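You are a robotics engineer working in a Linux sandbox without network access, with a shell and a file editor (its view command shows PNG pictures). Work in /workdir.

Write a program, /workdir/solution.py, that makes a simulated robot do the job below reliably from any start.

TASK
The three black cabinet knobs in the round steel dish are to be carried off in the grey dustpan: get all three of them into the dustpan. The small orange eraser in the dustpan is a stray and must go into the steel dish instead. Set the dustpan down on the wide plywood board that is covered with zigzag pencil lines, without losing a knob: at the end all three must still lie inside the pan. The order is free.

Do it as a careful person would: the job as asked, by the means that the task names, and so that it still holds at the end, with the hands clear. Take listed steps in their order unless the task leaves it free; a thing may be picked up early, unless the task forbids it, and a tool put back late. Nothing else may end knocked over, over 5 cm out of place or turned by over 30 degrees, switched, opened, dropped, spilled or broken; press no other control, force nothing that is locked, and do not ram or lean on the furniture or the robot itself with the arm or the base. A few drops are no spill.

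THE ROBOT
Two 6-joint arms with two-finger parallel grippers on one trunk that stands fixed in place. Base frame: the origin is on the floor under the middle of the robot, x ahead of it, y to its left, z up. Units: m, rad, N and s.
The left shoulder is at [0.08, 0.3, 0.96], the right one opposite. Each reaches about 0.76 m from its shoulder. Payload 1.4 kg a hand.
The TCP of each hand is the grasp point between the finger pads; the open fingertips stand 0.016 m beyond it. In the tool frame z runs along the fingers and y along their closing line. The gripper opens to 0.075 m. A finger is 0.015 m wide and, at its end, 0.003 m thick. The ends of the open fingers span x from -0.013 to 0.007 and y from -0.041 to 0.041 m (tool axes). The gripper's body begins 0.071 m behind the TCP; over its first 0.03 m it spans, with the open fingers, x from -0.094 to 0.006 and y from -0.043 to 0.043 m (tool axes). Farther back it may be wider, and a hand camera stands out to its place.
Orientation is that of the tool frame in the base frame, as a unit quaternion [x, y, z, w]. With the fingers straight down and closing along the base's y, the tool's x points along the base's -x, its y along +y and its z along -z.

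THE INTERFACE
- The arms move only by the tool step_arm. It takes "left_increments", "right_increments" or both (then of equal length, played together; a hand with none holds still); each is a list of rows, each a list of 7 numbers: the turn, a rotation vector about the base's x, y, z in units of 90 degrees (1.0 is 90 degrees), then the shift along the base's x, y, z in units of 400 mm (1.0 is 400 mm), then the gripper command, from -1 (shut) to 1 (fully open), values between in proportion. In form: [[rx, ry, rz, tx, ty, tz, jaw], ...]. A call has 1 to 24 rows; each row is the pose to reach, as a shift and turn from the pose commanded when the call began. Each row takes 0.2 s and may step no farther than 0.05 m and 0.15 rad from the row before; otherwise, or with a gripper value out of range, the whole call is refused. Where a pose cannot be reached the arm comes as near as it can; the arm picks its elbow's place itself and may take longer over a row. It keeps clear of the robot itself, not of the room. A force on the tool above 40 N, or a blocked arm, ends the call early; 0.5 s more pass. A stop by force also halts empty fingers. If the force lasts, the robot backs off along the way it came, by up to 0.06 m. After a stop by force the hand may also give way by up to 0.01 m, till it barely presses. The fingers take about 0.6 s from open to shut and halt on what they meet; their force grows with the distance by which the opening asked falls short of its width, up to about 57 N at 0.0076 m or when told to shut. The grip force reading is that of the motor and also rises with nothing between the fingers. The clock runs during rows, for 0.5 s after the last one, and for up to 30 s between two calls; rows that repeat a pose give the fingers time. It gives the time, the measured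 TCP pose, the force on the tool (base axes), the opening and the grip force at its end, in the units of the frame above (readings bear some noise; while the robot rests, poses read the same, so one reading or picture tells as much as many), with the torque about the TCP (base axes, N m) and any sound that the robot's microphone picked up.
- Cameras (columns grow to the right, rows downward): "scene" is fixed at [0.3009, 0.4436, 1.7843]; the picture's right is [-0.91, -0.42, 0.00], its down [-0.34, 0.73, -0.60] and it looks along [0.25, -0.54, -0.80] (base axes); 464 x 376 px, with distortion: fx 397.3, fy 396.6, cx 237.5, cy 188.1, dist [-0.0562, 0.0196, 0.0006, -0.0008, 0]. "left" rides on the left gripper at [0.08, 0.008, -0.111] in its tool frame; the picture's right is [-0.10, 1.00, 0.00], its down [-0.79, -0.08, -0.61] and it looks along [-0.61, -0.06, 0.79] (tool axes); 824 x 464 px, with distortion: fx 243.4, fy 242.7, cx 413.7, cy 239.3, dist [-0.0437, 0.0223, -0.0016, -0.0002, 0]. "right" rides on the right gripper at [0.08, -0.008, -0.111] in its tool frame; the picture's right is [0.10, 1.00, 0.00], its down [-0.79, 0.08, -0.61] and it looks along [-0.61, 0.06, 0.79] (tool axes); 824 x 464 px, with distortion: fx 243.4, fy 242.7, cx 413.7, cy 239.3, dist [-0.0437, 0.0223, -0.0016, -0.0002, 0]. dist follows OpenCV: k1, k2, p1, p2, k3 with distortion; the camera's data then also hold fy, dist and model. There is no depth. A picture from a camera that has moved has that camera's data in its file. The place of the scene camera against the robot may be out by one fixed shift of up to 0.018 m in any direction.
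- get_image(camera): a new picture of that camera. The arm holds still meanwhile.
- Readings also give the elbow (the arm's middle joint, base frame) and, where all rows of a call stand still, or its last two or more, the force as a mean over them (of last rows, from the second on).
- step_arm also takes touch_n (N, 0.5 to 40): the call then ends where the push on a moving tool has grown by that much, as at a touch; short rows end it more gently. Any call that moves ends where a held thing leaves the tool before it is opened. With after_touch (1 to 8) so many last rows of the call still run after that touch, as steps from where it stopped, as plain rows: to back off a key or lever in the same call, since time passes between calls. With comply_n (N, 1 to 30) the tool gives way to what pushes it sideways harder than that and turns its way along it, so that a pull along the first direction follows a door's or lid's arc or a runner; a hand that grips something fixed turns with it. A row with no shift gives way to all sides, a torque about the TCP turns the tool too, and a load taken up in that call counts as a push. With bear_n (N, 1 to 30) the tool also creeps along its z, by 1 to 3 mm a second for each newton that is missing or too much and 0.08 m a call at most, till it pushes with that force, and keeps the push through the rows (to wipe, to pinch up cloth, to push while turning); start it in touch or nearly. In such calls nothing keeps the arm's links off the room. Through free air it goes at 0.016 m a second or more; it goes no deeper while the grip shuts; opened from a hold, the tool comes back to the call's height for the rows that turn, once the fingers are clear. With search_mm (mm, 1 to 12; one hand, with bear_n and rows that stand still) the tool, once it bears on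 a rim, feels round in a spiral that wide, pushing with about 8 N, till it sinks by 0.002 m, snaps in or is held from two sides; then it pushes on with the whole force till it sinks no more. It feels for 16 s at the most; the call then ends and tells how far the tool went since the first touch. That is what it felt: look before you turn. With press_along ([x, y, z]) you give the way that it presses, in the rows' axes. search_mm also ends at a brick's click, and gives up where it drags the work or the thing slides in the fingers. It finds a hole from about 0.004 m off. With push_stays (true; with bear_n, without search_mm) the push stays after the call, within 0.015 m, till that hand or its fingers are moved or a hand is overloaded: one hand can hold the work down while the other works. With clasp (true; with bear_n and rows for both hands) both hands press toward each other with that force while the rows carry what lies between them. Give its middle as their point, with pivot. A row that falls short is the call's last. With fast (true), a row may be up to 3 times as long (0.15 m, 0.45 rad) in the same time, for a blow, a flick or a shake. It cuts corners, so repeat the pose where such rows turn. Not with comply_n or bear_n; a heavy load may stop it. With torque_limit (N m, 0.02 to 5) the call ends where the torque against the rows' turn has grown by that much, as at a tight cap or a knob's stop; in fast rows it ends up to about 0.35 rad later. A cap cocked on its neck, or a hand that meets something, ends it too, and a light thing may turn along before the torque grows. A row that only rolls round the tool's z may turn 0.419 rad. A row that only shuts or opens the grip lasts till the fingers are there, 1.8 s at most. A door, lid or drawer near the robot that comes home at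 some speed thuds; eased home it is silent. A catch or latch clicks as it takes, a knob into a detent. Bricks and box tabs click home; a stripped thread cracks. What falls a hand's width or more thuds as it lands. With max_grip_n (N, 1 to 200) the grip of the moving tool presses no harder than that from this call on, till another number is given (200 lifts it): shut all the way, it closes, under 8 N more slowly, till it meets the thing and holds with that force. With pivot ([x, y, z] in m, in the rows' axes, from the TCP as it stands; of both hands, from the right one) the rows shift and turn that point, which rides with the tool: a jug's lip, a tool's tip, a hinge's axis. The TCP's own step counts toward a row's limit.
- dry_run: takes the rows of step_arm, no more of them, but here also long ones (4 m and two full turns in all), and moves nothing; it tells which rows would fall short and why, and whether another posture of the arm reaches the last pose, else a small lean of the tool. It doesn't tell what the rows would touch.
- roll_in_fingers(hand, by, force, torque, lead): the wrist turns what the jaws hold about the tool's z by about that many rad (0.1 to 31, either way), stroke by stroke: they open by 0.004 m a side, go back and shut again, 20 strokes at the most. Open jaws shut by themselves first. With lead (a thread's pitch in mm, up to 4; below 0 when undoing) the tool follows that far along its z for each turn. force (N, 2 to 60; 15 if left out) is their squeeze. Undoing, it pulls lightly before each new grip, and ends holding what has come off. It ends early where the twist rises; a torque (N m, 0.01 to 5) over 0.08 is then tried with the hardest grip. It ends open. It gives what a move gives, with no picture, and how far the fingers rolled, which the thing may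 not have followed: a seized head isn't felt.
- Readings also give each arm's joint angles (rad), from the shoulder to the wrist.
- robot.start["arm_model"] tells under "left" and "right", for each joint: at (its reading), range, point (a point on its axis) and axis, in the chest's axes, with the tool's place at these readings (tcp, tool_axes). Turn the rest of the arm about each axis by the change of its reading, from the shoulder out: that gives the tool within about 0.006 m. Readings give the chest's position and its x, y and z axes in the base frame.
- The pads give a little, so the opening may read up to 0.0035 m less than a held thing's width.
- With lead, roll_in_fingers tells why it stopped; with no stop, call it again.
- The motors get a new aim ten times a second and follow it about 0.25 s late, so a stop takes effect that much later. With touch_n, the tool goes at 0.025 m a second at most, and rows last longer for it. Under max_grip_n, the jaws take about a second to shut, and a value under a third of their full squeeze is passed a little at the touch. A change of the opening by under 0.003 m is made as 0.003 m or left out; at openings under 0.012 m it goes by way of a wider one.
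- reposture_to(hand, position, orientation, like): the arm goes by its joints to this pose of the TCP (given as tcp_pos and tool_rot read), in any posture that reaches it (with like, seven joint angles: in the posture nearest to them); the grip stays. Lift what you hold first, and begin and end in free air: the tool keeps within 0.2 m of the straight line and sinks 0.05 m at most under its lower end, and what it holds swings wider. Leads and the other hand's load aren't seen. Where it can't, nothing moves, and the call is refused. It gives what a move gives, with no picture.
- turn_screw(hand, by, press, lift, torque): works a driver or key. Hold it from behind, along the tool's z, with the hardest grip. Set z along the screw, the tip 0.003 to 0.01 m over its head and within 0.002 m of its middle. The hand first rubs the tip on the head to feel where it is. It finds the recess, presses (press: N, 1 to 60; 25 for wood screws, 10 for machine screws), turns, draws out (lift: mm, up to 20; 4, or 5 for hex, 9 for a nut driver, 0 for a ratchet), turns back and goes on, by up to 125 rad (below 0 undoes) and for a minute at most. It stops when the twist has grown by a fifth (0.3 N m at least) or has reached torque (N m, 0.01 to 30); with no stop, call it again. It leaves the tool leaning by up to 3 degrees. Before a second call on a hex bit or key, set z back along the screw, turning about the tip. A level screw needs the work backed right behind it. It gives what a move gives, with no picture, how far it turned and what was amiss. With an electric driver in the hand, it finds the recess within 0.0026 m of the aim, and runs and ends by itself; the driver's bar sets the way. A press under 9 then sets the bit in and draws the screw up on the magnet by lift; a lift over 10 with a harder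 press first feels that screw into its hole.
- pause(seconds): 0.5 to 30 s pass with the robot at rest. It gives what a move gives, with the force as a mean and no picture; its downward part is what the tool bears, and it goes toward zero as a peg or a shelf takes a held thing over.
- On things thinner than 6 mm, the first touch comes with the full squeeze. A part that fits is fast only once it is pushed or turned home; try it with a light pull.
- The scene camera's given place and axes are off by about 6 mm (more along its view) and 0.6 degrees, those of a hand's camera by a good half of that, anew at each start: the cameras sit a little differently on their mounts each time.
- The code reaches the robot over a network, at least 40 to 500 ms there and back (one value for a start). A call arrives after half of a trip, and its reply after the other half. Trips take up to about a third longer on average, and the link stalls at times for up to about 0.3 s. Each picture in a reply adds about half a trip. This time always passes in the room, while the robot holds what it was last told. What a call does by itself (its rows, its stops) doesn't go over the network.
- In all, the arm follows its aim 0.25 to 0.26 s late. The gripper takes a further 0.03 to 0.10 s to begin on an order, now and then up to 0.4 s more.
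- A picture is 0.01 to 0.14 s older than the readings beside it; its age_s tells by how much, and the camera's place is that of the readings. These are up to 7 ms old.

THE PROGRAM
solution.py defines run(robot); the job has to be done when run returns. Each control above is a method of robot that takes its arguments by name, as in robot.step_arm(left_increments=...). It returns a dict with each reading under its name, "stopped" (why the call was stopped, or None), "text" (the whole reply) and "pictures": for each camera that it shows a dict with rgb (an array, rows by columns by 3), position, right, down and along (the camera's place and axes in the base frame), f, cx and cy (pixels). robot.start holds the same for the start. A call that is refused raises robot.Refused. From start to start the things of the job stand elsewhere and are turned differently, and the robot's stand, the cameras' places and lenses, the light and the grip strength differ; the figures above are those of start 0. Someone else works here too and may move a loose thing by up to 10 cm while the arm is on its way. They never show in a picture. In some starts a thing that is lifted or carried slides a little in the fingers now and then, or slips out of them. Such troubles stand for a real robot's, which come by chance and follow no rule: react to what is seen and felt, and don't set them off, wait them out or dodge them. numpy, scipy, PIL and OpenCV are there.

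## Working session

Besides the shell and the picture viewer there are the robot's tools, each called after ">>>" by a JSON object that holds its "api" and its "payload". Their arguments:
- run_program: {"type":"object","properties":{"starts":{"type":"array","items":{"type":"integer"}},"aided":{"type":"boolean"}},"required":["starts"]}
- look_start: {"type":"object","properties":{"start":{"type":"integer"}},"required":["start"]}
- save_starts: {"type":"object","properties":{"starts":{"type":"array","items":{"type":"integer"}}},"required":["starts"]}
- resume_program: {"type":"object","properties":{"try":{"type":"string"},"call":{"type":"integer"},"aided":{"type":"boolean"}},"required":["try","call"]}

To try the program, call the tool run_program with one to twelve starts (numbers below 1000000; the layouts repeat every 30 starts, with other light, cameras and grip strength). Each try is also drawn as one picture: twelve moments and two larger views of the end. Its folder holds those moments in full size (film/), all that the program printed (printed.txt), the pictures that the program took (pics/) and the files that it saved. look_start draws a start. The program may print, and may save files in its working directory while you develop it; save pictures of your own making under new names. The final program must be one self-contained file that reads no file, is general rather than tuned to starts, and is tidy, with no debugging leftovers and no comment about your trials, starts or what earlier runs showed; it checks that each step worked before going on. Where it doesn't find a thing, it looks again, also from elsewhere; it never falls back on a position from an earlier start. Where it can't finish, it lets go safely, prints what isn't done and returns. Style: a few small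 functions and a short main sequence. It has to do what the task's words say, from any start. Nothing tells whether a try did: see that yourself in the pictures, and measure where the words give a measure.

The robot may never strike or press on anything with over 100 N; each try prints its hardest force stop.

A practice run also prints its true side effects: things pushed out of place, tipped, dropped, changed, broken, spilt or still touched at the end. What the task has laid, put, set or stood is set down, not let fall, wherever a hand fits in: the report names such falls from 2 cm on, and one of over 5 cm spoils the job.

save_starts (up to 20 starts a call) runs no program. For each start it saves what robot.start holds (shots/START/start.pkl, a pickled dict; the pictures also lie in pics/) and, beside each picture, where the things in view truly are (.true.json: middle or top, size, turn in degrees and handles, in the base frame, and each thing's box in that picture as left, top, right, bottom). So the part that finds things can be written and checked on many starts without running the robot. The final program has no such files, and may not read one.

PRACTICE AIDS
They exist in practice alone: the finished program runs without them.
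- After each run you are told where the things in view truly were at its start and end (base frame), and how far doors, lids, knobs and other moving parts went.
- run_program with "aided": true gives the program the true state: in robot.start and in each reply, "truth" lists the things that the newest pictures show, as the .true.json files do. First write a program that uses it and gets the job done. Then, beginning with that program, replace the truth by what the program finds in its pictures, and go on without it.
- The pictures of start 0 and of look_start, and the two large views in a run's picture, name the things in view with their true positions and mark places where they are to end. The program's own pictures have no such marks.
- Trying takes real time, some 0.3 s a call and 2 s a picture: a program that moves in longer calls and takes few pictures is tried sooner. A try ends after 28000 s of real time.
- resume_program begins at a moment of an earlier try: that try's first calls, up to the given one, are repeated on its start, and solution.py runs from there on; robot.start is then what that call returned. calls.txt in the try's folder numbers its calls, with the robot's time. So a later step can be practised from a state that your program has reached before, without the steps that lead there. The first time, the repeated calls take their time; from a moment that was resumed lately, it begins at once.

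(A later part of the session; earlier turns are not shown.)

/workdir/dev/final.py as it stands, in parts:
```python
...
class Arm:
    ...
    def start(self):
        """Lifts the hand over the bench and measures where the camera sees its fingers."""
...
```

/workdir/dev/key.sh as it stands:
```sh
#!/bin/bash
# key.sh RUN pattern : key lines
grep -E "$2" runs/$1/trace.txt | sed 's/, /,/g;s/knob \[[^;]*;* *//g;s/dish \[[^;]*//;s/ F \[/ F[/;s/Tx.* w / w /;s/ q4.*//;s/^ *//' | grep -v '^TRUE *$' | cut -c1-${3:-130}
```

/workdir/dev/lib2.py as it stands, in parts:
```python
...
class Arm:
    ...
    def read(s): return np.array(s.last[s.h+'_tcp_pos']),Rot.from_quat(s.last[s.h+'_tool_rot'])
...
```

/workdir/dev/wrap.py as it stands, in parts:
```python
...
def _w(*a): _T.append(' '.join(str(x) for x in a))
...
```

>>> {"api": "run_program", "payload": {"starts": [21,15,19,23], "aided": true}}

```text
start 21: the program ran to its end; ended at 189 s after 186 calls; force stops 0; side effects: none; picture: runs/014_start21/film.png
truly, at the start (base frame, m): cabinet knob middle [0.59, 0.315, 0.926], turned 0.0 degrees; dustpan middle [0.648, 0.08, 0.932], turned -180.0 degrees; cabinet knob middle [0.59, 0.265, 0.926], turned 0.0 degrees; eraser middle [0.65, 0.15, 0.909], turned 0.0 degrees; steel parts dish middle [0.615, 0.29, 0.921], turned 0.0 degrees; cabinet knob middle [0.64, 0.29, 0.926], turned 0.0 degrees; dustpan top [0.61, 0.08, 0.905], turned -180.0 degrees; penciled shelf panel middle [0.669, -0.257, 0.909], turned -94.0 degrees
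truly, at the end (base frame, m): cabinet knob middle [0.573, 0.038, 0.917], turned 2.0 degrees; dustpan middle [0.655, 0.074, 0.932], turned 178.0 degrees; cabinet knob middle [0.608, 0.077, 0.916], turned -53.0 degrees; eraser middle [0.63, 0.291, 0.92], turned 0.0 degrees; steel parts dish middle [0.615, 0.29, 0.921], turned 0.0 degrees; cabinet knob middle [0.582, 0.126, 0.917], turned -19.0 degrees; dustpan top [0.617, 0.076, 0.905], turned 178.0 degrees; penciled shelf panel middle [0.669, -0.257, 0.909], turned -94.0 degrees
truly, parts that move: first cleat screw slides from 0 (shut) to 24 (open) mm: 0 at the start, 0 to 0 on the way, 0 at the end; first nail slides from 0 (shut) to 26 (open) mm: 0 at the start, 0 to 0 on the way, 0 at the end; second nail slides from 0 (shut) to 26 (open) mm: 0 at the start, 0 to 0 on the way, 0 at the end; second cleat screw slides from 0 (shut) to 24 (open) mm: 0 at the start, 0 to 0 on the way, 0 at the end; cordless drill chuck turns from 0 (shut) to 360 (open) degrees: 0 at the start, 0 to 0 on the way, 0 at the end
Counter({'knob': 3, 'eraser': 1})
calls 186 real 332s lost 0 picks 6 backs 0 searches 2 far 0

start 15: the program ran to its end; ended at 213 s after 176 calls; force stops 0; side effects: none; picture: runs/014_start15/film.png
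truly, at the start (base frame, m): cabinet knob middle [0.54, 0.215, 0.926], turned 0.0 degrees; dustpan middle [0.598, -0.02, 0.932], turned -180.0 degrees; cabinet knob middle [0.54, 0.165, 0.926], turned 0.0 degrees; eraser middle [0.6, 0.05, 0.909], turned 0.0 degrees; steel parts dish middle [0.565, 0.19, 0.921], turned 0.0 degrees; cabinet knob middle [0.59, 0.19, 0.926], turned 0.0 degrees; dustpan top [0.56, -0.02, 0.905], turned -180.0 degrees; penciled shelf panel middle [0.684, -0.413, 0.909], turned 2.0 degrees; vise handle middle [0.417, 0.7, 0.946], turned to -0.0 degrees (shut 0.0, open 360.0); second nail middle [0.798, -0.184, 0.958], slid to 0.0 (shut 0.0, open 0.026); vise jaw middle [0.526, 0.7, 0.961], slid to 0.05 (shut 0.0, open 0.08); first cleat screw middle [0.825, 0.223, 0.945], slid to 0.0 (shut 0.0, open 0.024); trim strip middle [0.795, -0.124, 0.941], turned -87.0 degrees; cleat middle [0.819, 0.153, 0.927], turned -95.0 degrees; pine batten middle [0.807, -0.12, 0.919], turned -94.0 degrees
truly, at the end (base frame, m): cabinet knob middle [0.537, -0.026, 0.916], turned 9.0 degrees; dustpan middle [0.601, -0.014, 0.932], turned 180.0 degrees; cabinet knob middle [0.584, -0.003, 0.916], turned -58.0 degrees; eraser middle [0.582, 0.182, 0.92], turned -11.0 degrees; steel parts dish middle [0.565, 0.19, 0.921], turned 0.0 degrees; cabinet knob middle [0.521, 0.028, 0.917], turned -22.0 degrees; dustpan top [0.563, -0.013, 0.905], turned 180.0 degrees; penciled shelf panel middle [0.684, -0.413, 0.909], turned 2.0 degrees; first cleat screw middle [0.825, 0.223, 0.945], slid to 0.0 (shut 0.0, open 0.024); cleat middle [0.819, 0.153, 0.927], turned -95.0 degrees; second cleat screw middle [0.812, 0.084, 0.945], slid to 0.0 (shut 0.0, open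 0.024); trim strip middle [0.795, -0.124, 0.941], turned -87.0 degrees; pine batten middle [0.807, -0.12, 0.919], turned -94.0 degrees
truly, parts that move: vise handle turns from 0 (shut) to 360 (open) degrees: -0 at the start, -0 to -0 on the way, -0 at the end; second nail slides from 0 (shut) to 26 (open) mm: 0 at the start, 0 to 0 on the way, 0 at the end; vise jaw slides from 0 (shut) to 80 (open) mm: 50 at the start, 50 to 50 on the way, 50 at the end; first cleat screw slides from 0 (shut) to 24 (open) mm: 0 at the start, 0 to 0 on the way, 0 at the end; second cleat screw slides from 0 (shut) to 24 (open) mm: 0 at the start, 0 to 0 on the way, 0 at the end; first nail slides from 0 (shut) to 26 (open) mm: 0 at the start, 0 to 0 on the way, 0 at the end; cordless drill chuck turns from 0 (shut) to 360 (open) degrees: 0 at the start, 0 to 0 on the way, 0 at the end
Counter({'knob': 3, 'eraser': 1})
calls 176 real 350s lost 0 picks 5 backs 0 searches 2 far 2

start 19: the program ran to its end; ended at 170 s after 178 calls; force stops 0; side effects: none; picture: runs/014_start19/film.png
truly, at the start (base frame, m): cabinet knob middle [0.54, 0.315, 0.926], turned 0.0 degrees; dustpan middle [0.598, 0.08, 0.932], turned -180.0 degrees; cabinet knob middle [0.54, 0.265, 0.926], turned 0.0 degrees; eraser middle [0.6, 0.15, 0.909], turned 0.0 degrees; steel parts dish middle [0.565, 0.29, 0.921], turned 0.0 degrees; cabinet knob middle [0.59, 0.29, 0.926], turned 0.0 degrees; dustpan top [0.56, 0.08, 0.905], turned -180.0 degrees; penciled shelf panel middle [0.575, -0.259, 0.909], turned -82.0 degrees; cleat middle [0.819, 0.253, 0.927], turned -95.0 degrees; first cleat screw middle [0.825, 0.323, 0.945], slid to 0.0 (shut 0.0, open 0.024); second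 cleat screw middle [0.812, 0.184, 0.945], slid to 0.0 (shut 0.0, open 0.024); shelf end middle [0.844, 0.26, 0.909], turned -84.0 degrees
truly, at the end (base frame, m): cabinet knob middle [0.602, 0.088, 0.916], turned 18.0 degrees; dustpan middle [0.605, 0.091, 0.932], turned 178.0 degrees; cabinet knob middle [0.552, 0.091, 0.916], turned -57.0 degrees; eraser middle [0.568, 0.29, 0.92], turned 0.0 degrees; steel parts dish middle [0.565, 0.29, 0.921], turned 0.0 degrees; cabinet knob middle [0.595, 0.038, 0.916], turned -28.0 degrees; dustpan top [0.568, 0.093, 0.905], turned 178.0 degrees; penciled shelf panel middle [0.575, -0.259, 0.909], turned -82.0 degrees; second cleat screw middle [0.812, 0.184, 0.945], slid to 0.0 (shut 0.0, open 0.024); cleat middle [0.819, 0.253, 0.927], turned -95.0 degrees; first nail middle [0.792, 0.036, 0.958], slid to 0.0 (shut 0.0, open 0.026); first cleat screw middle [0.825, 0.323, 0.945], slid to 0.0 (shut 0.0, open 0.024)
truly, parts that move: first cleat screw slides from 0 (shut) to 24 (open) mm: 0 at the start, 0 to 0 on the way, 0 at the end; second cleat screw slides from 0 (shut) to 24 (open) mm: 0 at the start, 0 to 0 on the way, 0 at the end; first nail slides from 0 (shut) to 26 (open) mm: 0 at the start, 0 to 0 on the way, 0 at the end; cordless drill chuck turns from 0 (shut) to 360 (open) degrees: 0 at the start, 0 to 0 on the way, 0 at the end; second nail slides from 0 (shut) to 26 (open) mm: 0 at the start, 0 to 0 on the way, 0 at the end
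Counter({'knob': 3, 'eraser': 1})
calls 178 real 297s lost 0 picks 6 backs 0 searches 2 far 0

start 23: the program ran to its end; ended at 191 s after 189 calls; force stops 0; side effects: none; picture: runs/014_start23/film.png
truly, at the start (base frame, m): cabinet knob middle [0.54, 0.265, 0.926], turned 0.0 degrees; dustpan middle [0.598, 0.03, 0.932], turned -180.0 degrees; cabinet knob middle [0.54, 0.215, 0.926], turned 0.0 degrees; eraser middle [0.6, 0.1, 0.909], turned 0.0 degrees; steel parts dish middle [0.565, 0.24, 0.921], turned 0.0 degrees; cabinet knob middle [0.59, 0.24, 0.926], turned 0.0 degrees; dustpan top [0.56, 0.03, 0.905], turned -180.0 degrees; penciled shelf panel middle [0.657, -0.358, 0.909], turned -13.0 degrees; second nail middle [0.798, -0.134, 0.958], slid to 0.0 (shut 0.0, open 0.026)
truly, at the end (base frame, m): cabinet knob middle [0.537, 0.049, 0.916], turned 5.0 degrees; dustpan middle [0.606, 0.044, 0.932], turned 177.0 degrees; cabinet knob middle [0.591, 0.052, 0.916], turned -72.0 degrees; eraser middle [0.616, 0.144, 0.909], turned -3.0 degrees; steel parts dish middle [0.565, 0.24, 0.921], turned 0.0 degrees; cabinet knob middle [0.549, -0.006, 0.916], turned -29.0 degrees; dustpan top [0.568, 0.045, 0.905], turned 177.0 degrees; penciled shelf panel middle [0.657, -0.358, 0.909], turned -13.0 degrees; cleat middle [0.819, 0.203, 0.927], turned -95.0 degrees; first cleat screw middle [0.825, 0.273, 0.945], slid to 0.0 (shut 0.0, open 0.024); second nail middle [0.798, -0.134, 0.958], slid to 0.0 (shut 0.0, open 0.026); first nail middle [0.792, -0.014, 0.958], slid to 0.0 (shut 0.0, open 0.026); shelf end middle [0.844, 0.21, 0.909], turned -84.0 degrees
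truly, parts that move: second nail slides from 0 (shut) to 26 (open) mm: 0 at the start, 0 to 0 on the way, 0 at the end; second cleat screw slides from 0 (shut) to 24 (open) mm: 0 at the start, 0 to 0 on the way, 0 at the end; first cleat screw slides from 0 (shut) to 24 (open) mm: 0 at the start, 0 to 0 on the way, 0 at the end; first nail slides from 0 (shut) to 26 (open) mm: 0 at the start, 0 to 0 on the way, 0 at the end; cordless drill chuck turns from 0 (shut) to 360 (open) degrees: 0 at the start, 0 to 0 on the way, 0 at the end
Counter({'knob': 3})
calls 189 real 317s lost 0 picks 6 backs 0 searches 2 far 2
```

```bash
cd /workdir; for s in 21 15 19 23; do echo == $s; dev/key.sh 014_start$s "TRUE.*eraser|GRIP|SHOVED|LOWERED|pick/grip" | sed -n '/SHOVED/,$p' | sed 's/l pick\/grip d \[0,0,0\] at \[[0-9,]*\]//;s/TRUE //;s/ t0//g;s/,932\]/]/' | paste -sd'|' | sed 's/|GRIP/\nGRIP/g' | cut -c1-260; done
```

```text
== 21
SHOVED|pan [647,82] y-179; eraser [651,176,909] y-18
GRIP eraser [647,176,903] slant 0.60 [-18,-26,7] open 75 cost 6.5|LOWERED [2,0,1]|131 132s l pick/pick/grip d [0,0,0] at [627,148,911] [22,44] F[-1,0,0]  w 0.0|eraser [655,175,909] y-14
GRIP eraser [651,176,903] slant 0.60 [-17,-29,7] open 75 cost 7.6|LOWERED [1,0,1]|148 151s l pick/pick/grip d [0,0,0] at [632,141,912] [21,44] F[4,-1,4]  w 0.0|pan [654,74] y179; eraser [667,158,909] y-1
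GRIP eraser [663,159,903] slant 0.30 [-12,-3,7] open 40 cost 1.8|LOWERED [0,1,0]|pan [655,74] y178; eraser [668,158,909] y-2|163 168s l pick/pick/grip d [0,0,0] at [652,153,910] [3,44] F[1,0,2]  w 0.0209|eraser [667,158,967] y5 t3|eraser [606,291,983] y1 t1|er
== 15
SHOVED|pan [598,-15] y-179; eraser [600,85,909] y-8
GRIP eraser [587,85,903] slant 0.75 [-18,-28,7] open 75 cost 8.3|LOWERED [1,0,1]|125 153s l pick/pick/grip d [0,0,0] at [570,52,911] [21,43] F[1,0,1]  w 0.0|pan [600,-16] y-180; eraser [610,80,909] y0
GRIP eraser [597,77,903] slant 0.30 [0,-3,7] open 38 cost 9.7|LOWERED [3,-3,10]|pan [601,-17] y180; eraser [612,79,909] y0|pan [601,-16] y180; eraser [611,80,909] y0
GRIP eraser [598,77,903] slant 0.30 [-12,-2,7] open 37 cost 10.2|LOWERED [3,-3,0]|pan [601,-14] y180; eraser [612,78,909] y3|153 188s l pick/pick/grip d [0,0,0] at [589,72,910] [-6,36] F[1,-1,1]  w 0.021|eraser [612,77,971] y-4 t2|eraser [556,183,986] y-12 t1|
== 19
SHOVED|pan [598,89] y-180; eraser [602,186,909] y-9
GRIP eraser [599,187,903] slant 0.60 [-17,-30,7] open 75 cost 4.6|LOWERED [1,1,0]|124 118s l pick/pick/grip d [0,0,0] at [583,158,911] [22,34] F[-5,1,0]  w 0.0|pan [601,89] y179; eraser [613,183,909] y-8
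GRIP eraser [609,186,903] slant 0.60 [-16,-34,7] open 75 cost 5.8|LOWERED [1,0,4]|eraser [613,184,909] y-8|141 137s l pick/pick/grip d [0,0,0] at [595,152,911] [22,37] F[-4,2,2]  w 0.0|pan [605,91] y178; eraser [620,182,909] y-2
GRIP eraser [616,184,903] slant 0.15 [0,-3,7] open 37 cost 4.7|LOWERED [0,0,1]|155 151s l pick/pick/grip d [0,0,0] at [615,178,910] [-3,35] F[-2,0,0]  w 0.0211|eraser [619,179,969] y-2 t2|eraser [541,284,982] y-1 t1|eraser [558,288,966] y0 t1|LOWERED [3,0,-1]|
== 23
SHOVED|pan [596,37] y-180; eraser [601,139,909] y-9
GRIP eraser [589,147,903] slant 0.75 [-14,-29,7] open 75 cost 6.9|LOWERED [0,1,1]|135 132s l pick/pick/grip d [0,0,0] at [573,114,910] [27,44] F[-2,1,1]  w 0.0|pan [597,37] y180; eraser [609,135,909] y0
GRIP eraser [596,140,903] slant 0.75 [-17,-28,7] open 75 cost 9.1|LOWERED [1,0,-1]|152 151s l pick/pick/grip d [0,0,0] at [582,112,909] [26,45] F[5,-4,4]  w 0.0|pan [603,36] y178; eraser [617,136,909] y-5
GRIP eraser [604,141,903] slant 0.75 [-16,-27,7] open 75 cost 8.3|LOWERED [-1,0,-1]|169 170s l pick/pick/grip d [0,0,0] at [590,112,909] [27,44] F[0,-1,1]  w 0.0|pan [609,35] y176; eraser [627,132,909] y-5
GRIP eraser [614,135,903] slant 0.15 [11,-5,7] open 37 cost 10.6|LOWERED [4,-4,9]|pan [609,37] y176; eraser [627,134,909] y-5 t1|pan [606,44] y177; eraser [616,144,909] y-3
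```

```bash
cd /workdir; cp dev/final.py dev/final_v3.py; cat dev/final.py dev/wrap.py > solution.py
```

```text
(no output)
```

>>> {"api": "run_program", "payload": {"starts": [112,113,114,115,116,117,118,119,120,121,122,123], "aided": true}}

```text
start 112: the program ran to its end; ended at 185 s after 179 calls; force stops 0; side effects: none; picture: runs/015_start112/film.png
truly, at the start (base frame, m): cabinet knob middle [0.54, 0.265, 0.926], turned 0.0 degrees; dustpan middle [0.598, 0.03, 0.932], turned -180.0 degrees; cabinet knob middle [0.54, 0.215, 0.926], turned 0.0 degrees; eraser middle [0.6, 0.1, 0.909], turned 0.0 degrees; steel parts dish middle [0.565, 0.24, 0.921], turned 0.0 degrees; cabinet knob middle [0.59, 0.24, 0.926], turned 0.0 degrees; dustpan top [0.56, 0.03, 0.905], turned -180.0 degrees; penciled shelf panel middle [0.635, -0.395, 0.909], turned -19.0 degrees; second nail middle [0.798, -0.134, 0.958], slid to 0.0 (shut 0.0, open 0.026)
truly, at the end (base frame, m): cabinet knob middle [0.586, -0.389, 0.934], turned -10.0 degrees; dustpan middle [0.655, -0.41, 0.95], turned 162.0 degrees; cabinet knob middle [0.636, -0.404, 0.934], turned -77.0 degrees; eraser middle [0.571, 0.236, 0.92], turned -7.0 degrees; steel parts dish middle [0.565, 0.24, 0.921], turned 0.0 degrees; cabinet knob middle [0.572, -0.446, 0.934], turned -46.0 degrees; dustpan top [0.619, -0.398, 0.923], turned 162.0 degrees; penciled shelf panel middle [0.635, -0.395, 0.909], turned -19.0 degrees; vise jaw middle [0.526, 0.75, 0.961], slid to 0.05 (shut 0.0, open 0.08)
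truly, parts that move: second nail slides from 0 (shut) to 26 (open) mm: 0 at the start, 0 to 0 on the way, 0 at the end; second cleat screw slides from 0 (shut) to 24 (open) mm: 0 at the start, 0 to 0 on the way, 0 at the end; first cleat screw slides from 0 (shut) to 24 (open) mm: 0 at the start, 0 to 0 on the way, 0 at the end; first nail slides from 0 (shut) to 26 (open) mm: 0 at the start, 0 to 0 on the way, 0 at the end; cordless drill chuck turns from 0 (shut) to 360 (open) degrees: 0 at the start, 0 to 0 on the way, 0 at the end; vise jaw slides from 0 (shut) to 80 (open) mm: 50 at the start, 50 to 50 on the way, 50 at the end; top drawer slides from 0 (shut) to 315 (open) mm: 0 at the start, 0 to 0 on the way, 0 at the end
calls 179 real 312s lost 0 picks 4 backs 0 searches 4 far 0

start 113: the program ran to its end; ended at 213 s after 179 calls; force stops 0; side effects: none; picture: runs/015_start113/film.png
truly, at the start (base frame, m): cabinet knob middle [0.54, 0.265, 0.926], turned 0.0 degrees; dustpan middle [0.598, 0.03, 0.932], turned -180.0 degrees; cabinet knob middle [0.54, 0.215, 0.926], turned 0.0 degrees; eraser middle [0.6, 0.1, 0.909], turned 0.0 degrees; steel parts dish middle [0.565, 0.24, 0.921], turned 0.0 degrees; cabinet knob middle [0.59, 0.24, 0.926], turned 0.0 degrees; dustpan top [0.56, 0.03, 0.905], turned -180.0 degrees; penciled shelf panel middle [0.657, -0.358, 0.909], turned -13.0 degrees; second nail middle [0.798, -0.134, 0.958], slid to 0.0 (shut 0.0, open 0.026)
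truly, at the end (base frame, m): cabinet knob middle [0.607, -0.349, 0.935], turned -1.0 degrees; dustpan middle [0.678, -0.372, 0.95], turned 163.0 degrees; cabinet knob middle [0.657, -0.363, 0.934], turned -78.0 degrees; eraser middle [0.573, 0.236, 0.92], turned -7.0 degrees; steel parts dish middle [0.565, 0.24, 0.921], turned 0.0 degrees; cabinet knob middle [0.613, -0.407, 0.934], turned -44.0 degrees; dustpan top [0.642, -0.361, 0.923], turned 163.0 degrees; penciled shelf panel middle [0.657, -0.358, 0.909], turned -13.0 degrees; vise handle middle [0.417, 0.75, 0.946], turned to -0.0 degrees (shut 0.0, open 360.0); vise jaw middle [0.526, 0.75, 0.961], slid to 0.05 (shut 0.0, open 0.08)
truly, parts that move: second nail slides from 0 (shut) to 26 (open) mm: 0 at the start, 0 to 0 on the way, 0 at the end; second cleat screw slides from 0 (shut) to 24 (open) mm: 0 at the start, 0 to 0 on the way, 0 at the end; first cleat screw slides from 0 (shut) to 24 (open) mm: 0 at the start, 0 to 0 on the way, 0 at the end; first nail slides from 0 (shut) to 26 (open) mm: 0 at the start, 0 to 0 on the way, 0 at the end; cordless drill chuck turns from 0 (shut) to 360 (open) degrees: 0 at the start, 0 to 0 on the way, 0 at the end; cordless drill trigger slides from 0 (shut) to 8 (open) mm: -0 at the start, -0 to -0 on the way, -0 at the end; vise handle turns from 0 (shut) to 360 (open) degrees: -0 at the start, -0 to -0 on the way, -0 at the end; vise jaw slides from 0 (shut) to 80 (open) mm: 50 at the start, 50 to 50 on the way, 50 at the end
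calls 179 real 326s lost 0 picks 4 backs 0 searches 4 far 0

start 114: the program ran to its end; ended at 187 s after 187 calls; force stops 0; side effects: none; picture: runs/015_start114/film.png
truly, at the start (base frame, m): cabinet knob middle [0.59, 0.315, 0.926], turned 0.0 degrees; dustpan middle [0.648, 0.08, 0.932], turned -180.0 degrees; cabinet knob middle [0.59, 0.265, 0.926], turned 0.0 degrees; eraser middle [0.65, 0.15, 0.909], turned 0.0 degrees; steel parts dish middle [0.615, 0.29, 0.921], turned 0.0 degrees; cabinet knob middle [0.64, 0.29, 0.926], turned 0.0 degrees; dustpan top [0.61, 0.08, 0.905], turned -180.0 degrees; penciled shelf panel middle [0.634, -0.328, 0.909], turned 75.0 degrees
truly, at the end (base frame, m): cabinet knob middle [0.609, -0.327, 0.934], turned -7.0 degrees; dustpan middle [0.653, -0.342, 0.95], turned 163.0 degrees; cabinet knob middle [0.574, -0.369, 0.934], turned -75.0 degrees; eraser middle [0.618, 0.291, 0.92], turned 0.0 degrees; steel parts dish middle [0.615, 0.29, 0.921], turned 0.0 degrees; cabinet knob middle [0.596, -0.285, 0.934], turned -37.0 degrees; dustpan top [0.617, -0.33, 0.923], turned 163.0 degrees; penciled shelf panel middle [0.634, -0.328, 0.909], turned 75.0 degrees
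truly, parts that move: second cleat screw slides from 0 (shut) to 24 (open) mm: 0 at the start, 0 to 0 on the way, 0 at the end; cordless drill chuck turns from 0 (shut) to 360 (open) degrees: 0 at the start, 0 to 0 on the way, 0 at the end; first cleat screw slides from 0 (shut) to 24 (open) mm: 0 at the start, 0 to 0 on the way, 0 at the end; first nail slides from 0 (shut) to 26 (open) mm: 0 at the start, 0 to 0 on the way, 0 at the end; second nail slides from 0 (shut) to 26 (open) mm: 0 at the start, 0 to 0 on the way, 0 at the end; cordless drill trigger slides from 0 (shut) to 8 (open) mm: -0 at the start, -0 to -0 on the way, -0 at the end
calls 187 real 311s lost 0 picks 4 backs 0 searches 4 far 0

start 115: the program ran to its end; ended at 187 s after 194 calls; force stops 0; side effects: none; picture: runs/015_start115/film.png
truly, at the start (base frame, m): cabinet knob middle [0.54, 0.215, 0.926], turned 0.0 degrees; dustpan middle [0.598, -0.02, 0.932], turned -180.0 degrees; cabinet knob middle [0.54, 0.165, 0.926], turned 0.0 degrees; eraser middle [0.6, 0.05, 0.909], turned 0.0 degrees; steel parts dish middle [0.565, 0.19, 0.921], turned 0.0 degrees; cabinet knob middle [0.59, 0.19, 0.926], turned 0.0 degrees; dustpan top [0.56, -0.02, 0.905], turned -180.0 degrees; penciled shelf panel middle [0.567, -0.372, 0.909], turned -89.0 degrees; vise handle middle [0.417, 0.7, 0.946], turned to -0.0 degrees (shut 0.0, open 360.0); second nail middle [0.798, -0.184, 0.958], slid to 0.0 (shut 0.0, open 0.026); vise jaw middle [0.526, 0.7, 0.961], slid to 0.05 (shut 0.0, open 0.08); first cleat screw middle [0.825, 0.223, 0.945], slid to 0.0 (shut 0.0, open 0.024); trim strip middle [0.795, -0.124, 0.941], turned -87.0 degrees; cleat middle [0.819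, 0.153, 0.927], turned -95.0 degrees
truly, at the end (base frame, m): cabinet knob middle [0.521, -0.374, 0.934], turned -7.0 degrees; dustpan middle [0.587, -0.384, 0.95], turned 163.0 degrees; cabinet knob middle [0.57, -0.346, 0.934], turned -73.0 degrees; eraser middle [0.568, 0.187, 0.92], turned -11.0 degrees; steel parts dish middle [0.565, 0.19, 0.921], turned 0.0 degrees; cabinet knob middle [0.533, -0.317, 0.934], turned -36.0 degrees; dustpan top [0.55, -0.373, 0.923], turned 163.0 degrees; penciled shelf panel middle [0.567, -0.372, 0.909], turned -89.0 degrees; vise handle middle [0.417, 0.7, 0.946], turned to -0.0 degrees (shut 0.0, open 360.0); vise jaw middle [0.526, 0.7, 0.961], slid to 0.05 (shut 0.0, open 0.08); cordless drill chuck middle [0.848, 0.46, 1.102], turned to 0.0 degrees (shut 0.0, open 360.0)
truly, parts that move: vise handle turns from 0 (shut) to 360 (open) degrees: -0 at the start, -0 to -0 on the way, -0 at the end; second nail slides from 0 (shut) to 26 (open) mm: 0 at the start, 0 to 0 on the way, 0 at the end; vise jaw slides from 0 (shut) to 80 (open) mm: 50 at the start, 50 to 50 on the way, 50 at the end; first cleat screw slides from 0 (shut) to 24 (open) mm: 0 at the start, 0 to 0 on the way, 0 at the end; second cleat screw slides from 0 (shut) to 24 (open) mm: 0 at the start, 0 to 0 on the way, 0 at the end; first nail slides from 0 (shut) to 26 (open) mm: 0 at the start, 0 to 0 on the way, 0 at the end; cordless drill chuck turns from 0 (shut) to 360 (open) degrees: 0 at the start, 0 to 0 on the way, 0 at the end; cordless drill trigger slides from 0 (shut) to 8 (open) mm: -0 at the start, -0 to -0 on the way, -0 at the end
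calls 194 real 302s lost 0 picks 4 backs 0 searches 4 far 0

start 116: the program ran to its end; ended at 247 s after 203 calls; force stops 0; side effects: none; picture: runs/015_start116/film.png
truly, at the start (base frame, m): cabinet knob middle [0.54, 0.265, 0.926], turned 0.0 degrees; dustpan middle [0.598, 0.03, 0.932], turned -180.0 degrees; cabinet knob middle [0.54, 0.215, 0.926], turned 0.0 degrees; eraser middle [0.6, 0.1, 0.909], turned 0.0 degrees; steel parts dish middle [0.565, 0.24, 0.921], turned 0.0 degrees; cabinet knob middle [0.59, 0.24, 0.926], turned 0.0 degrees; dustpan top [0.56, 0.03, 0.905], turned -180.0 degrees; penciled shelf panel middle [0.57, -0.277, 0.909], turned 80.0 degrees
truly, at the end (base frame, m): cabinet knob middle [0.548, -0.314, 0.934], turned -14.0 degrees; dustpan middle [0.596, -0.292, 0.95], turned 160.0 degrees; cabinet knob middle [0.594, -0.281, 0.934], turned -83.0 degrees; eraser middle [0.571, 0.237, 0.92], turned -7.0 degrees; steel parts dish middle [0.565, 0.24, 0.921], turned 0.0 degrees; cabinet knob middle [0.552, -0.254, 0.934], turned -41.0 degrees; dustpan top [0.561, -0.279, 0.923], turned 160.0 degrees; penciled shelf panel middle [0.57, -0.277, 0.909], turned 80.0 degrees; vise handle middle [0.417, 0.75, 0.946], turned to -0.0 degrees (shut 0.0, open 360.0); vise jaw middle [0.526, 0.75, 0.961], slid to 0.05 (shut 0.0, open 0.08); cordless drill chuck middle [0.848, 0.51, 1.102], turned to 0.0 degrees (shut 0.0, open 360.0)
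truly, parts that move: second cleat screw slides from 0 (shut) to 24 (open) mm: 0 at the start, 0 to 0 on the way, 0 at the end; first cleat screw slides from 0 (shut) to 24 (open) mm: 0 at the start, 0 to 0 on the way, 0 at the end; second nail slides from 0 (shut) to 26 (open) mm: 0 at the start, 0 to 0 on the way, 0 at the end; first nail slides from 0 (shut) to 26 (open) mm: 0 at the start, 0 to 0 on the way, 0 at the end; cordless drill chuck turns from 0 (shut) to 360 (open) degrees: 0 at the start, 0 to 0 on the way, 0 at the end; cordless drill trigger slides from 0 (shut) to 8 (open) mm: -0 at the start, -0 to -0 on the way, -0 at the end; vise handle turns from 0 (shut) to 360 (open) degrees: -0 at the start, -0 to -0 on the way, -0 at the end; vise jaw slides from 0 (shut) to 80 (open) mm: 50 at the start, 50 to 50 on the way, 50 at the end
The knob slipped out of the fingers.
calls 203 real 351s lost 0 picks 5 backs 0 searches 4 far 0

start 117: the program ran to its end; ended at 282 s after 208 calls; force stops 0; side effects: none; picture: runs/015_start117/film.png
truly, at the start (base frame, m): cabinet knob middle [0.54, 0.265, 0.926], turned 0.0 degrees; dustpan middle [0.598, 0.03, 0.932], turned -180.0 degrees; cabinet knob middle [0.54, 0.215, 0.926], turned 0.0 degrees; eraser middle [0.6, 0.1, 0.909], turned 0.0 degrees; steel parts dish middle [0.565, 0.24, 0.921], turned 0.0 degrees; cabinet knob middle [0.59, 0.24, 0.926], turned 0.0 degrees; dustpan top [0.56, 0.03, 0.905], turned -180.0 degrees; penciled shelf panel middle [0.634, -0.341, 0.909], turned 15.0 degrees; second nail middle [0.798, -0.134, 0.958], slid to 0.0 (shut 0.0, open 0.026)
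truly, at the end (base frame, m): cabinet knob middle [0.601, -0.338, 0.934], turned 0.0 degrees; dustpan middle [0.653, -0.35, 0.95], turned 162.0 degrees; cabinet knob middle [0.655, -0.35, 0.934], turned -88.0 degrees; eraser middle [0.569, 0.238, 0.92], turned -6.0 degrees; steel parts dish middle [0.565, 0.24, 0.921], turned 0.0 degrees; cabinet knob middle [0.601, -0.398, 0.934], turned -59.0 degrees; dustpan top [0.617, -0.339, 0.923], turned 162.0 degrees; penciled shelf panel middle [0.634, -0.341, 0.909], turned 15.0 degrees; vise handle middle [0.417, 0.75, 0.946], turned to -0.0 degrees (shut 0.0, open 360.0); vise jaw middle [0.526, 0.75, 0.961], slid to 0.05 (shut 0.0, open 0.08)
truly, parts that move: second nail slides from 0 (shut) to 26 (open) mm: 0 at the start, 0 to 0 on the way, 0 at the end; second cleat screw slides from 0 (shut) to 24 (open) mm: 0 at the start, 0 to 0 on the way, 0 at the end; first cleat screw slides from 0 (shut) to 24 (open) mm: 0 at the start, 0 to 0 on the way, 0 at the end; first nail slides from 0 (shut) to 26 (open) mm: 0 at the start, 0 to 0 on the way, 0 at the end; cordless drill chuck turns from 0 (shut) to 360 (open) degrees: 0 at the start, 0 to 0 on the way, 0 at the end; cordless drill trigger slides from 0 (shut) to 8 (open) mm: -0 at the start, -0 to -0 on the way, -0 at the end; cordless drill direction switch slides from -4 (shut) to 4 (open) mm: 4 at the start, 4 to 4 on the way, 4 at the end; vise handle turns from 0 (shut) to 360 (open) degrees: -0 at the start, -0 to -0 on the way, -0 at the end
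The knob slipped out of the fingers.
calls 208 real 389s lost 0 picks 5 backs 0 searches 4 far 0

start 118: the program ran to its end; ended at 174 s after 187 calls; force stops 0; side effects: none; picture: runs/015_start118/film.png
truly, at the start (base frame, m): cabinet knob middle [0.54, 0.265, 0.926], turned 0.0 degrees; dustpan middle [0.598, 0.03, 0.932], turned -180.0 degrees; cabinet knob middle [0.54, 0.215, 0.926], turned 0.0 degrees; eraser middle [0.6, 0.1, 0.909], turned 0.0 degrees; steel parts dish middle [0.565, 0.24, 0.921], turned 0.0 degrees; cabinet knob middle [0.59, 0.24, 0.926], turned 0.0 degrees; dustpan top [0.56, 0.03, 0.905], turned -180.0 degrees; penciled shelf panel middle [0.654, -0.349, 0.909], turned 168.0 degrees; first cleat screw middle [0.825, 0.273, 0.945], slid to 0.0 (shut 0.0, open 0.024); cleat middle [0.819, 0.203, 0.927], turned -95.0 degrees; second nail middle [0.798, -0.134, 0.958], slid to 0.0 (shut 0.0, open 0.026)
truly, at the end (base frame, m): cabinet knob middle [0.611, -0.387, 0.934], turned -3.0 degrees; dustpan middle [0.675, -0.364, 0.95], turned 162.0 degrees; cabinet knob middle [0.651, -0.354, 0.934], turned -79.0 degrees; eraser middle [0.567, 0.241, 0.92], turned -6.0 degrees; steel parts dish middle [0.565, 0.24, 0.921], turned 0.0 degrees; cabinet knob middle [0.606, -0.333, 0.935], turned -40.0 degrees; dustpan top [0.639, -0.353, 0.923], turned 162.0 degrees; penciled shelf panel middle [0.654, -0.349, 0.909], turned 168.0 degrees; vise handle middle [0.417, 0.75, 0.946], turned to -0.0 degrees (shut 0.0, open 360.0); vise jaw middle [0.526, 0.75, 0.961], slid to 0.05 (shut 0.0, open 0.08)
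truly, parts that move: first cleat screw slides from 0 (shut) to 24 (open) mm: 0 at the start, 0 to 0 on the way, 0 at the end; second nail slides from 0 (shut) to 26 (open) mm: 0 at the start, 0 to 0 on the way, 0 at the end; second cleat screw slides from 0 (shut) to 24 (open) mm: 0 at the start, 0 to 0 on the way, 0 at the end; first nail slides from 0 (shut) to 26 (open) mm: 0 at the start, 0 to 0 on the way, 0 at the end; cordless drill chuck turns from 0 (shut) to 360 (open) degrees: 0 at the start, 0 to 0 on the way, 0 at the end; cordless drill trigger slides from 0 (shut) to 8 (open) mm: -0 at the start, -0 to -0 on the way, -0 at the end; cordless drill direction switch slides from -4 (shut) to 4 (open) mm: 4 at the start, 4 to 4 on the way, 4 at the end; vise handle turns from 0 (shut) to 360 (open) degrees: -0 at the start, -0 to -0 on the way, -0 at the end
calls 187 real 293s lost 0 picks 4 backs 0 searches 4 far 2

start 119: the program ran to its end; ended at 175 s after 194 calls; force stops 0; side effects: none; picture: runs/015_start119/film.png
truly, at the start (base frame, m): cabinet knob middle [0.54, 0.215, 0.926], turned 0.0 degrees; dustpan middle [0.598, -0.02, 0.932], turned -180.0 degrees; cabinet knob middle [0.54, 0.165, 0.926], turned 0.0 degrees; eraser middle [0.6, 0.05, 0.909], turned 0.0 degrees; steel parts dish middle [0.565, 0.19, 0.921], turned 0.0 degrees; cabinet knob middle [0.59, 0.19, 0.926], turned 0.0 degrees; dustpan top [0.56, -0.02, 0.905], turned -180.0 degrees; penciled shelf panel middle [0.637, -0.309, 0.909], turned -89.0 degrees; vise handle middle [0.417, 0.7, 0.946], turned to -0.0 degrees (shut 0.0, open 360.0); second nail middle [0.798, -0.184, 0.958], slid to 0.0 (shut 0.0, open 0.026); vise jaw middle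 [0.526, 0.7, 0.961], slid to 0.05 (shut 0.0, open 0.08); trim strip middle [0.795, -0.124, 0.941], turned -87.0 degrees; first cleat screw middle [0.825, 0.223, 0.945], slid to 0.0 (shut 0.0, open 0.024); pine batten middle [0.807, -0.12, 0.919], turned -94.0 degrees
truly, at the end (base frame, m): cabinet knob middle [0.602, -0.251, 0.935], turned -3.0 degrees; dustpan middle [0.658, -0.323, 0.95], turned 162.0 degrees; cabinet knob middle [0.606, -0.303, 0.934], turned -82.0 degrees; eraser middle [0.565, 0.188, 0.92], turned -12.0 degrees; steel parts dish middle [0.565, 0.19, 0.921], turned 0.0 degrees; cabinet knob middle [0.576, -0.338, 0.935], turned -44.0 degrees; dustpan top [0.622, -0.312, 0.923], turned 162.0 degrees; penciled shelf panel middle [0.637, -0.309, 0.909], turned -89.0 degrees; vise handle middle [0.417, 0.7, 0.946], turned to -0.0 degrees (shut 0.0, open 360.0); vise jaw middle [0.526, 0.7, 0.961], slid to 0.05 (shut 0.0, open 0.08); trim strip middle [0.795, -0.124, 0.941], turned -87.0 degrees
truly, parts that move: vise handle turns from 0 (shut) to 360 (open) degrees: -0 at the start, -0 to -0 on the way, -0 at the end; second nail slides from 0 (shut) to 26 (open) mm: 0 at the start, 0 to 0 on the way, 0 at the end; vise jaw slides from 0 (shut) to 80 (open) mm: 50 at the start, 50 to 50 on the way, 50 at the end; first cleat screw slides from 0 (shut) to 24 (open) mm: 0 at the start, 0 to 0 on the way, 0 at the end; second cleat screw slides from 0 (shut) to 24 (open) mm: 0 at the start, 0 to 0 on the way, 0 at the end; first nail slides from 0 (shut) to 26 (open) mm: 0 at the start, 0 to 0 on the way, 0 at the end; cordless drill chuck turns from 0 (shut) to 360 (open) degrees: 0 at the start, 0 to 0 on the way, 0 at the end; cordless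 drill trigger slides from 0 (shut) to 8 (open) mm: -0 at the start, -0 to -0 on the way, -0 at the end
calls 194 real 310s lost 0 picks 4 backs 0 searches 4 far 0

start 120: the program ran to its end; ended at 257 s after 181 calls; force stops 0; side effects: none; picture: runs/015_start120/film.png
truly, at the start (base frame, m): cabinet knob middle [0.54, 0.265, 0.926], turned 0.0 degrees; dustpan middle [0.598, 0.03, 0.932], turned -180.0 degrees; cabinet knob middle [0.54, 0.215, 0.926], turned 0.0 degrees; eraser middle [0.6, 0.1, 0.909], turned 0.0 degrees; steel parts dish middle [0.565, 0.24, 0.921], turned 0.0 degrees; cabinet knob middle [0.59, 0.24, 0.926], turned 0.0 degrees; dustpan top [0.56, 0.03, 0.905], turned -180.0 degrees; penciled shelf panel middle [0.598, -0.389, 0.909], turned -70.0 degrees; second nail middle [0.798, -0.134, 0.958], slid to 0.0 (shut 0.0, open 0.026)
truly, at the end (base frame, m): cabinet knob middle [0.579, -0.423, 0.934], turned -2.0 degrees; dustpan middle [0.618, -0.402, 0.95], turned 163.0 degrees; cabinet knob middle [0.622, -0.39, 0.934], turned -85.0 degrees; eraser middle [0.57, 0.237, 0.92], turned -6.0 degrees; steel parts dish middle [0.565, 0.24, 0.921], turned 0.0 degrees; cabinet knob middle [0.571, -0.368, 0.934], turned -37.0 degrees; dustpan top [0.582, -0.391, 0.923], turned 163.0 degrees; penciled shelf panel middle [0.598, -0.389, 0.909], turned -70.0 degrees; vise handle middle [0.417, 0.75, 0.946], turned to -0.0 degrees (shut 0.0, open 360.0); vise jaw middle [0.526, 0.75, 0.961], slid to 0.05 (shut 0.0, open 0.08)
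truly, parts that move: second nail slides from 0 (shut) to 26 (open) mm: 0 at the start, 0 to 0 on the way, 0 at the end; second cleat screw slides from 0 (shut) to 24 (open) mm: 0 at the start, 0 to 0 on the way, 0 at the end; first cleat screw slides from 0 (shut) to 24 (open) mm: 0 at the start, 0 to 0 on the way, 0 at the end; first nail slides from 0 (shut) to 26 (open) mm: 0 at the start, 0 to 0 on the way, 0 at the end; cordless drill chuck turns from 0 (shut) to 360 (open) degrees: 0 at the start, 0 to 0 on the way, 0 at the end; cordless drill trigger slides from 0 (shut) to 8 (open) mm: -0 at the start, -0 to -0 on the way, -0 at the end; cordless drill direction switch slides from -4 (shut) to 4 (open) mm: 4 at the start, 4 to 4 on the way, 4 at the end; vise handle turns from 0 (shut) to 360 (open) degrees: -0 at the start, -0 to -0 on the way, -0 at the end
calls 181 real 356s lost 0 picks 4 backs 0 searches 4 far 0

start 121: the program ran to its end; ended at 260 s after 181 calls; force stops 0; side effects: none; picture: runs/015_start121/film.png
truly, at the start (base frame, m): cabinet knob middle [0.54, 0.215, 0.926], turned 0.0 degrees; dustpan middle [0.598, -0.02, 0.932], turned -180.0 degrees; cabinet knob middle [0.54, 0.165, 0.926], turned 0.0 degrees; eraser middle [0.6, 0.05, 0.909], turned 0.0 degrees; steel parts dish middle [0.565, 0.19, 0.921], turned 0.0 degrees; cabinet knob middle [0.59, 0.19, 0.926], turned 0.0 degrees; dustpan top [0.56, -0.02, 0.905], turned -180.0 degrees; penciled shelf panel middle [0.583, -0.418, 0.909], turned 95.0 degrees; second nail middle [0.798, -0.184, 0.958], slid to 0.0 (shut 0.0, open 0.026); vise jaw middle [0.526, 0.7, 0.961], slid to 0.05 (shut 0.0, open 0.08); trim strip middle [0.795, -0.124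, 0.941], turned -87.0 degrees; first cleat screw middle [0.825, 0.223, 0.945], slid to 0.0 (shut 0.0, open 0.024); pine batten middle [0.807, -0.12, 0.919], turned -94.0 degrees; cleat middle [0.819, 0.153, 0.927], turned -95.0 degrees
truly, at the end (base frame, m): cabinet knob middle [0.587, -0.405, 0.934], turned -4.0 degrees; dustpan middle [0.602, -0.429, 0.95], turned 163.0 degrees; cabinet knob middle [0.546, -0.435, 0.934], turned -79.0 degrees; eraser middle [0.572, 0.187, 0.92], turned -14.0 degrees; steel parts dish middle [0.565, 0.19, 0.921], turned 0.0 degrees; cabinet knob middle [0.535, -0.378, 0.935], turned -38.0 degrees; dustpan top [0.566, -0.418, 0.923], turned 163.0 degrees; penciled shelf panel middle [0.583, -0.418, 0.909], turned 95.0 degrees; vise handle middle [0.417, 0.7, 0.946], turned to -0.0 degrees (shut 0.0, open 360.0); vise jaw middle [0.526, 0.7, 0.961], slid to 0.05 (shut 0.0, open 0.08); cordless drill chuck middle [0.848, 0.46, 1.102], turned to 0.0 degrees (shut 0.0, open 360.0); trim strip middle [0.795, -0.124, 0.941], turned -87.0 degrees
truly, parts that move: second nail slides from 0 (shut) to 26 (open) mm: 0 at the start, 0 to 0 on the way, 0 at the end; vise jaw slides from 0 (shut) to 80 (open) mm: 50 at the start, 50 to 50 on the way, 50 at the end; first cleat screw slides from 0 (shut) to 24 (open) mm: 0 at the start, 0 to 0 on the way, 0 at the end; second cleat screw slides from 0 (shut) to 24 (open) mm: 0 at the start, 0 to 0 on the way, 0 at the end; first nail slides from 0 (shut) to 26 (open) mm: 0 at the start, 0 to 0 on the way, 0 at the end; cordless drill chuck turns from 0 (shut) to 360 (open) degrees: 0 at the start, 0 to 0 on the way, 0 at the end; cordless drill trigger slides from 0 (shut) to 8 (open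) mm: -0 at the start, -0 to -0 on the way, -0 at the end; vise handle turns from 0 (shut) to 360 (open) degrees: -0 at the start, -0 to -0 on the way, -0 at the end
calls 181 real 377s lost 0 picks 4 backs 0 searches 4 far 1

start 122: the program ran to its end; ended at 228 s after 210 calls; force stops 0; side effects: none; picture: runs/015_start122/film.png
truly, at the start (base frame, m): cabinet knob middle [0.54, 0.265, 0.926], turned 0.0 degrees; dustpan middle [0.598, 0.03, 0.932], turned -180.0 degrees; cabinet knob middle [0.54, 0.215, 0.926], turned 0.0 degrees; eraser middle [0.6, 0.1, 0.909], turned 0.0 degrees; steel parts dish middle [0.565, 0.24, 0.921], turned 0.0 degrees; cabinet knob middle [0.59, 0.24, 0.926], turned 0.0 degrees; dustpan top [0.56, 0.03, 0.905], turned -180.0 degrees; penciled shelf panel middle [0.579, -0.333, 0.909], turned 88.0 degrees; second nail middle [0.798, -0.134, 0.958], slid to 0.0 (shut 0.0, open 0.026)
truly, at the end (base frame, m): cabinet knob middle [0.547, -0.373, 0.934], turned -5.0 degrees; dustpan middle [0.599, -0.347, 0.95], turned 162.0 degrees; cabinet knob middle [0.589, -0.331, 0.934], turned -69.0 degrees; eraser middle [0.572, 0.236, 0.92], turned -7.0 degrees; steel parts dish middle [0.565, 0.24, 0.921], turned 0.0 degrees; cabinet knob middle [0.542, -0.316, 0.934], turned -40.0 degrees; dustpan top [0.563, -0.336, 0.923], turned 162.0 degrees; penciled shelf panel middle [0.579, -0.333, 0.909], turned 88.0 degrees; vise jaw middle [0.526, 0.75, 0.961], slid to 0.05 (shut 0.0, open 0.08)
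truly, parts that move: second nail slides from 0 (shut) to 26 (open) mm: 0 at the start, 0 to 0 on the way, 0 at the end; second cleat screw slides from 0 (shut) to 24 (open) mm: 0 at the start, 0 to 0 on the way, 0 at the end; first cleat screw slides from 0 (shut) to 24 (open) mm: 0 at the start, 0 to 0 on the way, 0 at the end; first nail slides from 0 (shut) to 26 (open) mm: 0 at the start, 0 to 0 on the way, 0 at the end; cordless drill chuck turns from 0 (shut) to 360 (open) degrees: 0 at the start, 0 to 0 on the way, 0 at the end; cordless drill trigger slides from 0 (shut) to 8 (open) mm: -0 at the start, -0 to -0 on the way, -0 at the end; vise handle turns from 0 (shut) to 360 (open) degrees: -0 at the start, -0 to -0 on the way, -0 at the end; vise jaw slides from 0 (shut) to 80 (open) mm: 50 at the start, 50 to 50 on the way, 50 at the end
The knob slipped out of the fingers.
calls 210 real 342s lost 0 picks 5 backs 0 searches 4 far 0

start 123: the program ran to its end; ended at 246 s after 188 calls; force stops 0; side effects: none; picture: runs/015_start123/film.png
truly, at the start (base frame, m): cabinet knob middle [0.59, 0.315, 0.926], turned 0.0 degrees; dustpan middle [0.648, 0.08, 0.932], turned -180.0 degrees; cabinet knob middle [0.59, 0.265, 0.926], turned 0.0 degrees; eraser middle [0.65, 0.15, 0.909], turned 0.0 degrees; steel parts dish middle [0.615, 0.29, 0.921], turned 0.0 degrees; cabinet knob middle [0.64, 0.29, 0.926], turned 0.0 degrees; dustpan top [0.61, 0.08, 0.905], turned -180.0 degrees; penciled shelf panel middle [0.634, -0.272, 0.909], turned 91.0 degrees
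truly, at the end (base frame, m): cabinet knob middle [0.615, -0.259, 0.934], turned -7.0 degrees; dustpan middle [0.656, -0.283, 0.95], turned 162.0 degrees; cabinet knob middle [0.579, -0.3, 0.934], turned -73.0 degrees; eraser middle [0.617, 0.292, 0.92], turned -2.0 degrees; steel parts dish middle [0.615, 0.29, 0.921], turned 0.0 degrees; cabinet knob middle [0.602, -0.219, 0.934], turned -36.0 degrees; dustpan top [0.62, -0.271, 0.923], turned 162.0 degrees; penciled shelf panel middle [0.634, -0.272, 0.909], turned 91.0 degrees
truly, parts that move: second cleat screw slides from 0 (shut) to 24 (open) mm: 0 at the start, 0 to 0 on the way, 0 at the end; first nail slides from 0 (shut) to 26 (open) mm: 0 at the start, 0 to 0 on the way, 0 at the end; cordless drill chuck turns from 0 (shut) to 360 (open) degrees: 0 at the start, 0 to 0 on the way, 0 at the end; first cleat screw slides from 0 (shut) to 24 (open) mm: 0 at the start, 0 to 0 on the way, 0 at the end; second nail slides from 0 (shut) to 26 (open) mm: 0 at the start, 0 to 0 on the way, 0 at the end
calls 188 real 353s lost 0 picks 4 backs 0 searches 4 far 0
```

```bash
cd /workdir; python dev/ev2.py 015; cp dev/final.py solution.py
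```

```text
112 q 0.72 panz [41, 52, 52, 51, 60, 54, 51] t 3 w295 w295 w297 w209 144:low[0,-2,-7] w026
113 q 0.79 panz [43, 52, 50, 49, 58, 48, 48] t 3 w296 w296 w296 w211 w026
114 q 0.84 panz [43, 57, 52, 51, 53, 54, 60] t 3 w296 w296 w296 w213 w027
115 q 0.77 panz [43, 55, 51, 48, 49, 60, 50] t 3 w298 w294 w298 w211 w026
116 q 0.86 panz [43, 51, 51, 50, 51, 51, 51] t 3 w297 18:EMPTY(pick/rise) w297 w297 w297 w209 w026
117 q 0.75 panz [46, 40, 51, 51, 51, 66, 52] t 4 w295 w298 w298 90:EMPTY(put/cross_gap/travel) w298 w211 w028
118 q 0.85 panz [46, 48, 51, 50, 60, 48, 48] t 3 w297 w297 w297 w211 w026
119 q 0.82 panz [40, 53, 49, 51, 52, 59, 50] t 4 w297 w297 w297 w213 w028
120 q 0.84 panz [44, 54, 51, 50, 55, 54, 47] t 3 w296 w296 w296 w211 w027
121 q 0.77 panz [47, 53, 53, 49, 61, 53, 51] t 4 w298 w298 w294 w211 w026
122 q 0.79 panz [44, 55, 52, 50, 50, 51, 59] t 5 w294 22:EMPTY(put/cross_gap/travel) w297 w297 w297 w21 w027
123 q 0.8 panz [42, 52, 50, 50, 49, 50, 56] t 2 w294 w297 w294 102:low[5,-2,2] w21 w027
```

```bash
cd /workdir; cat > dev/droppan.py <<'E'


# ======================= dev experiment: let the pan fall during the first carry =======================
_carry = carry_pan; _CARRIES = []
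class _Spoiler:
    def __init__(s, robot, when): s.robot, s.n, s.when = robot, 0, when
    def __getattr__(s, k): return getattr(s.robot, k)
    def step_arm(s, **kw):
        rows = kw['right_increments']
        if abs(rows[-1][4]) > .05: s.n += 1
        if s.n == s.when:
            s.n += 1; _w('TEST DROP')
            for k, r in enumerate(rows): r[6] = -.5 if k < len(rows) - 1 else -1
            s.robot.step_arm(**kw); return s.robot.step_arm(right_increments=[[0] * 6 + [-1]])
        return s.robot.step_arm(**kw)
def carry_pan(arm):
    _CARRIES.append(1)
    if len(_CARRIES) > 1: return _carry(arm)
    robot = arm.robot; when = 1 + int(robot.start['pictures']['left']['rgb'].sum()) % 5; print('TEST DROP at', when)
    arm.robot = _Spoiler(robot, when); ok = _carry(arm); arm.robot = robot
    return ok
E
cat dev/final.py dev/wrap.py dev/droppan.py > solution.py; python -c "import ast;ast.parse(open('solution.py').read())"
```

```text
(no output)
```

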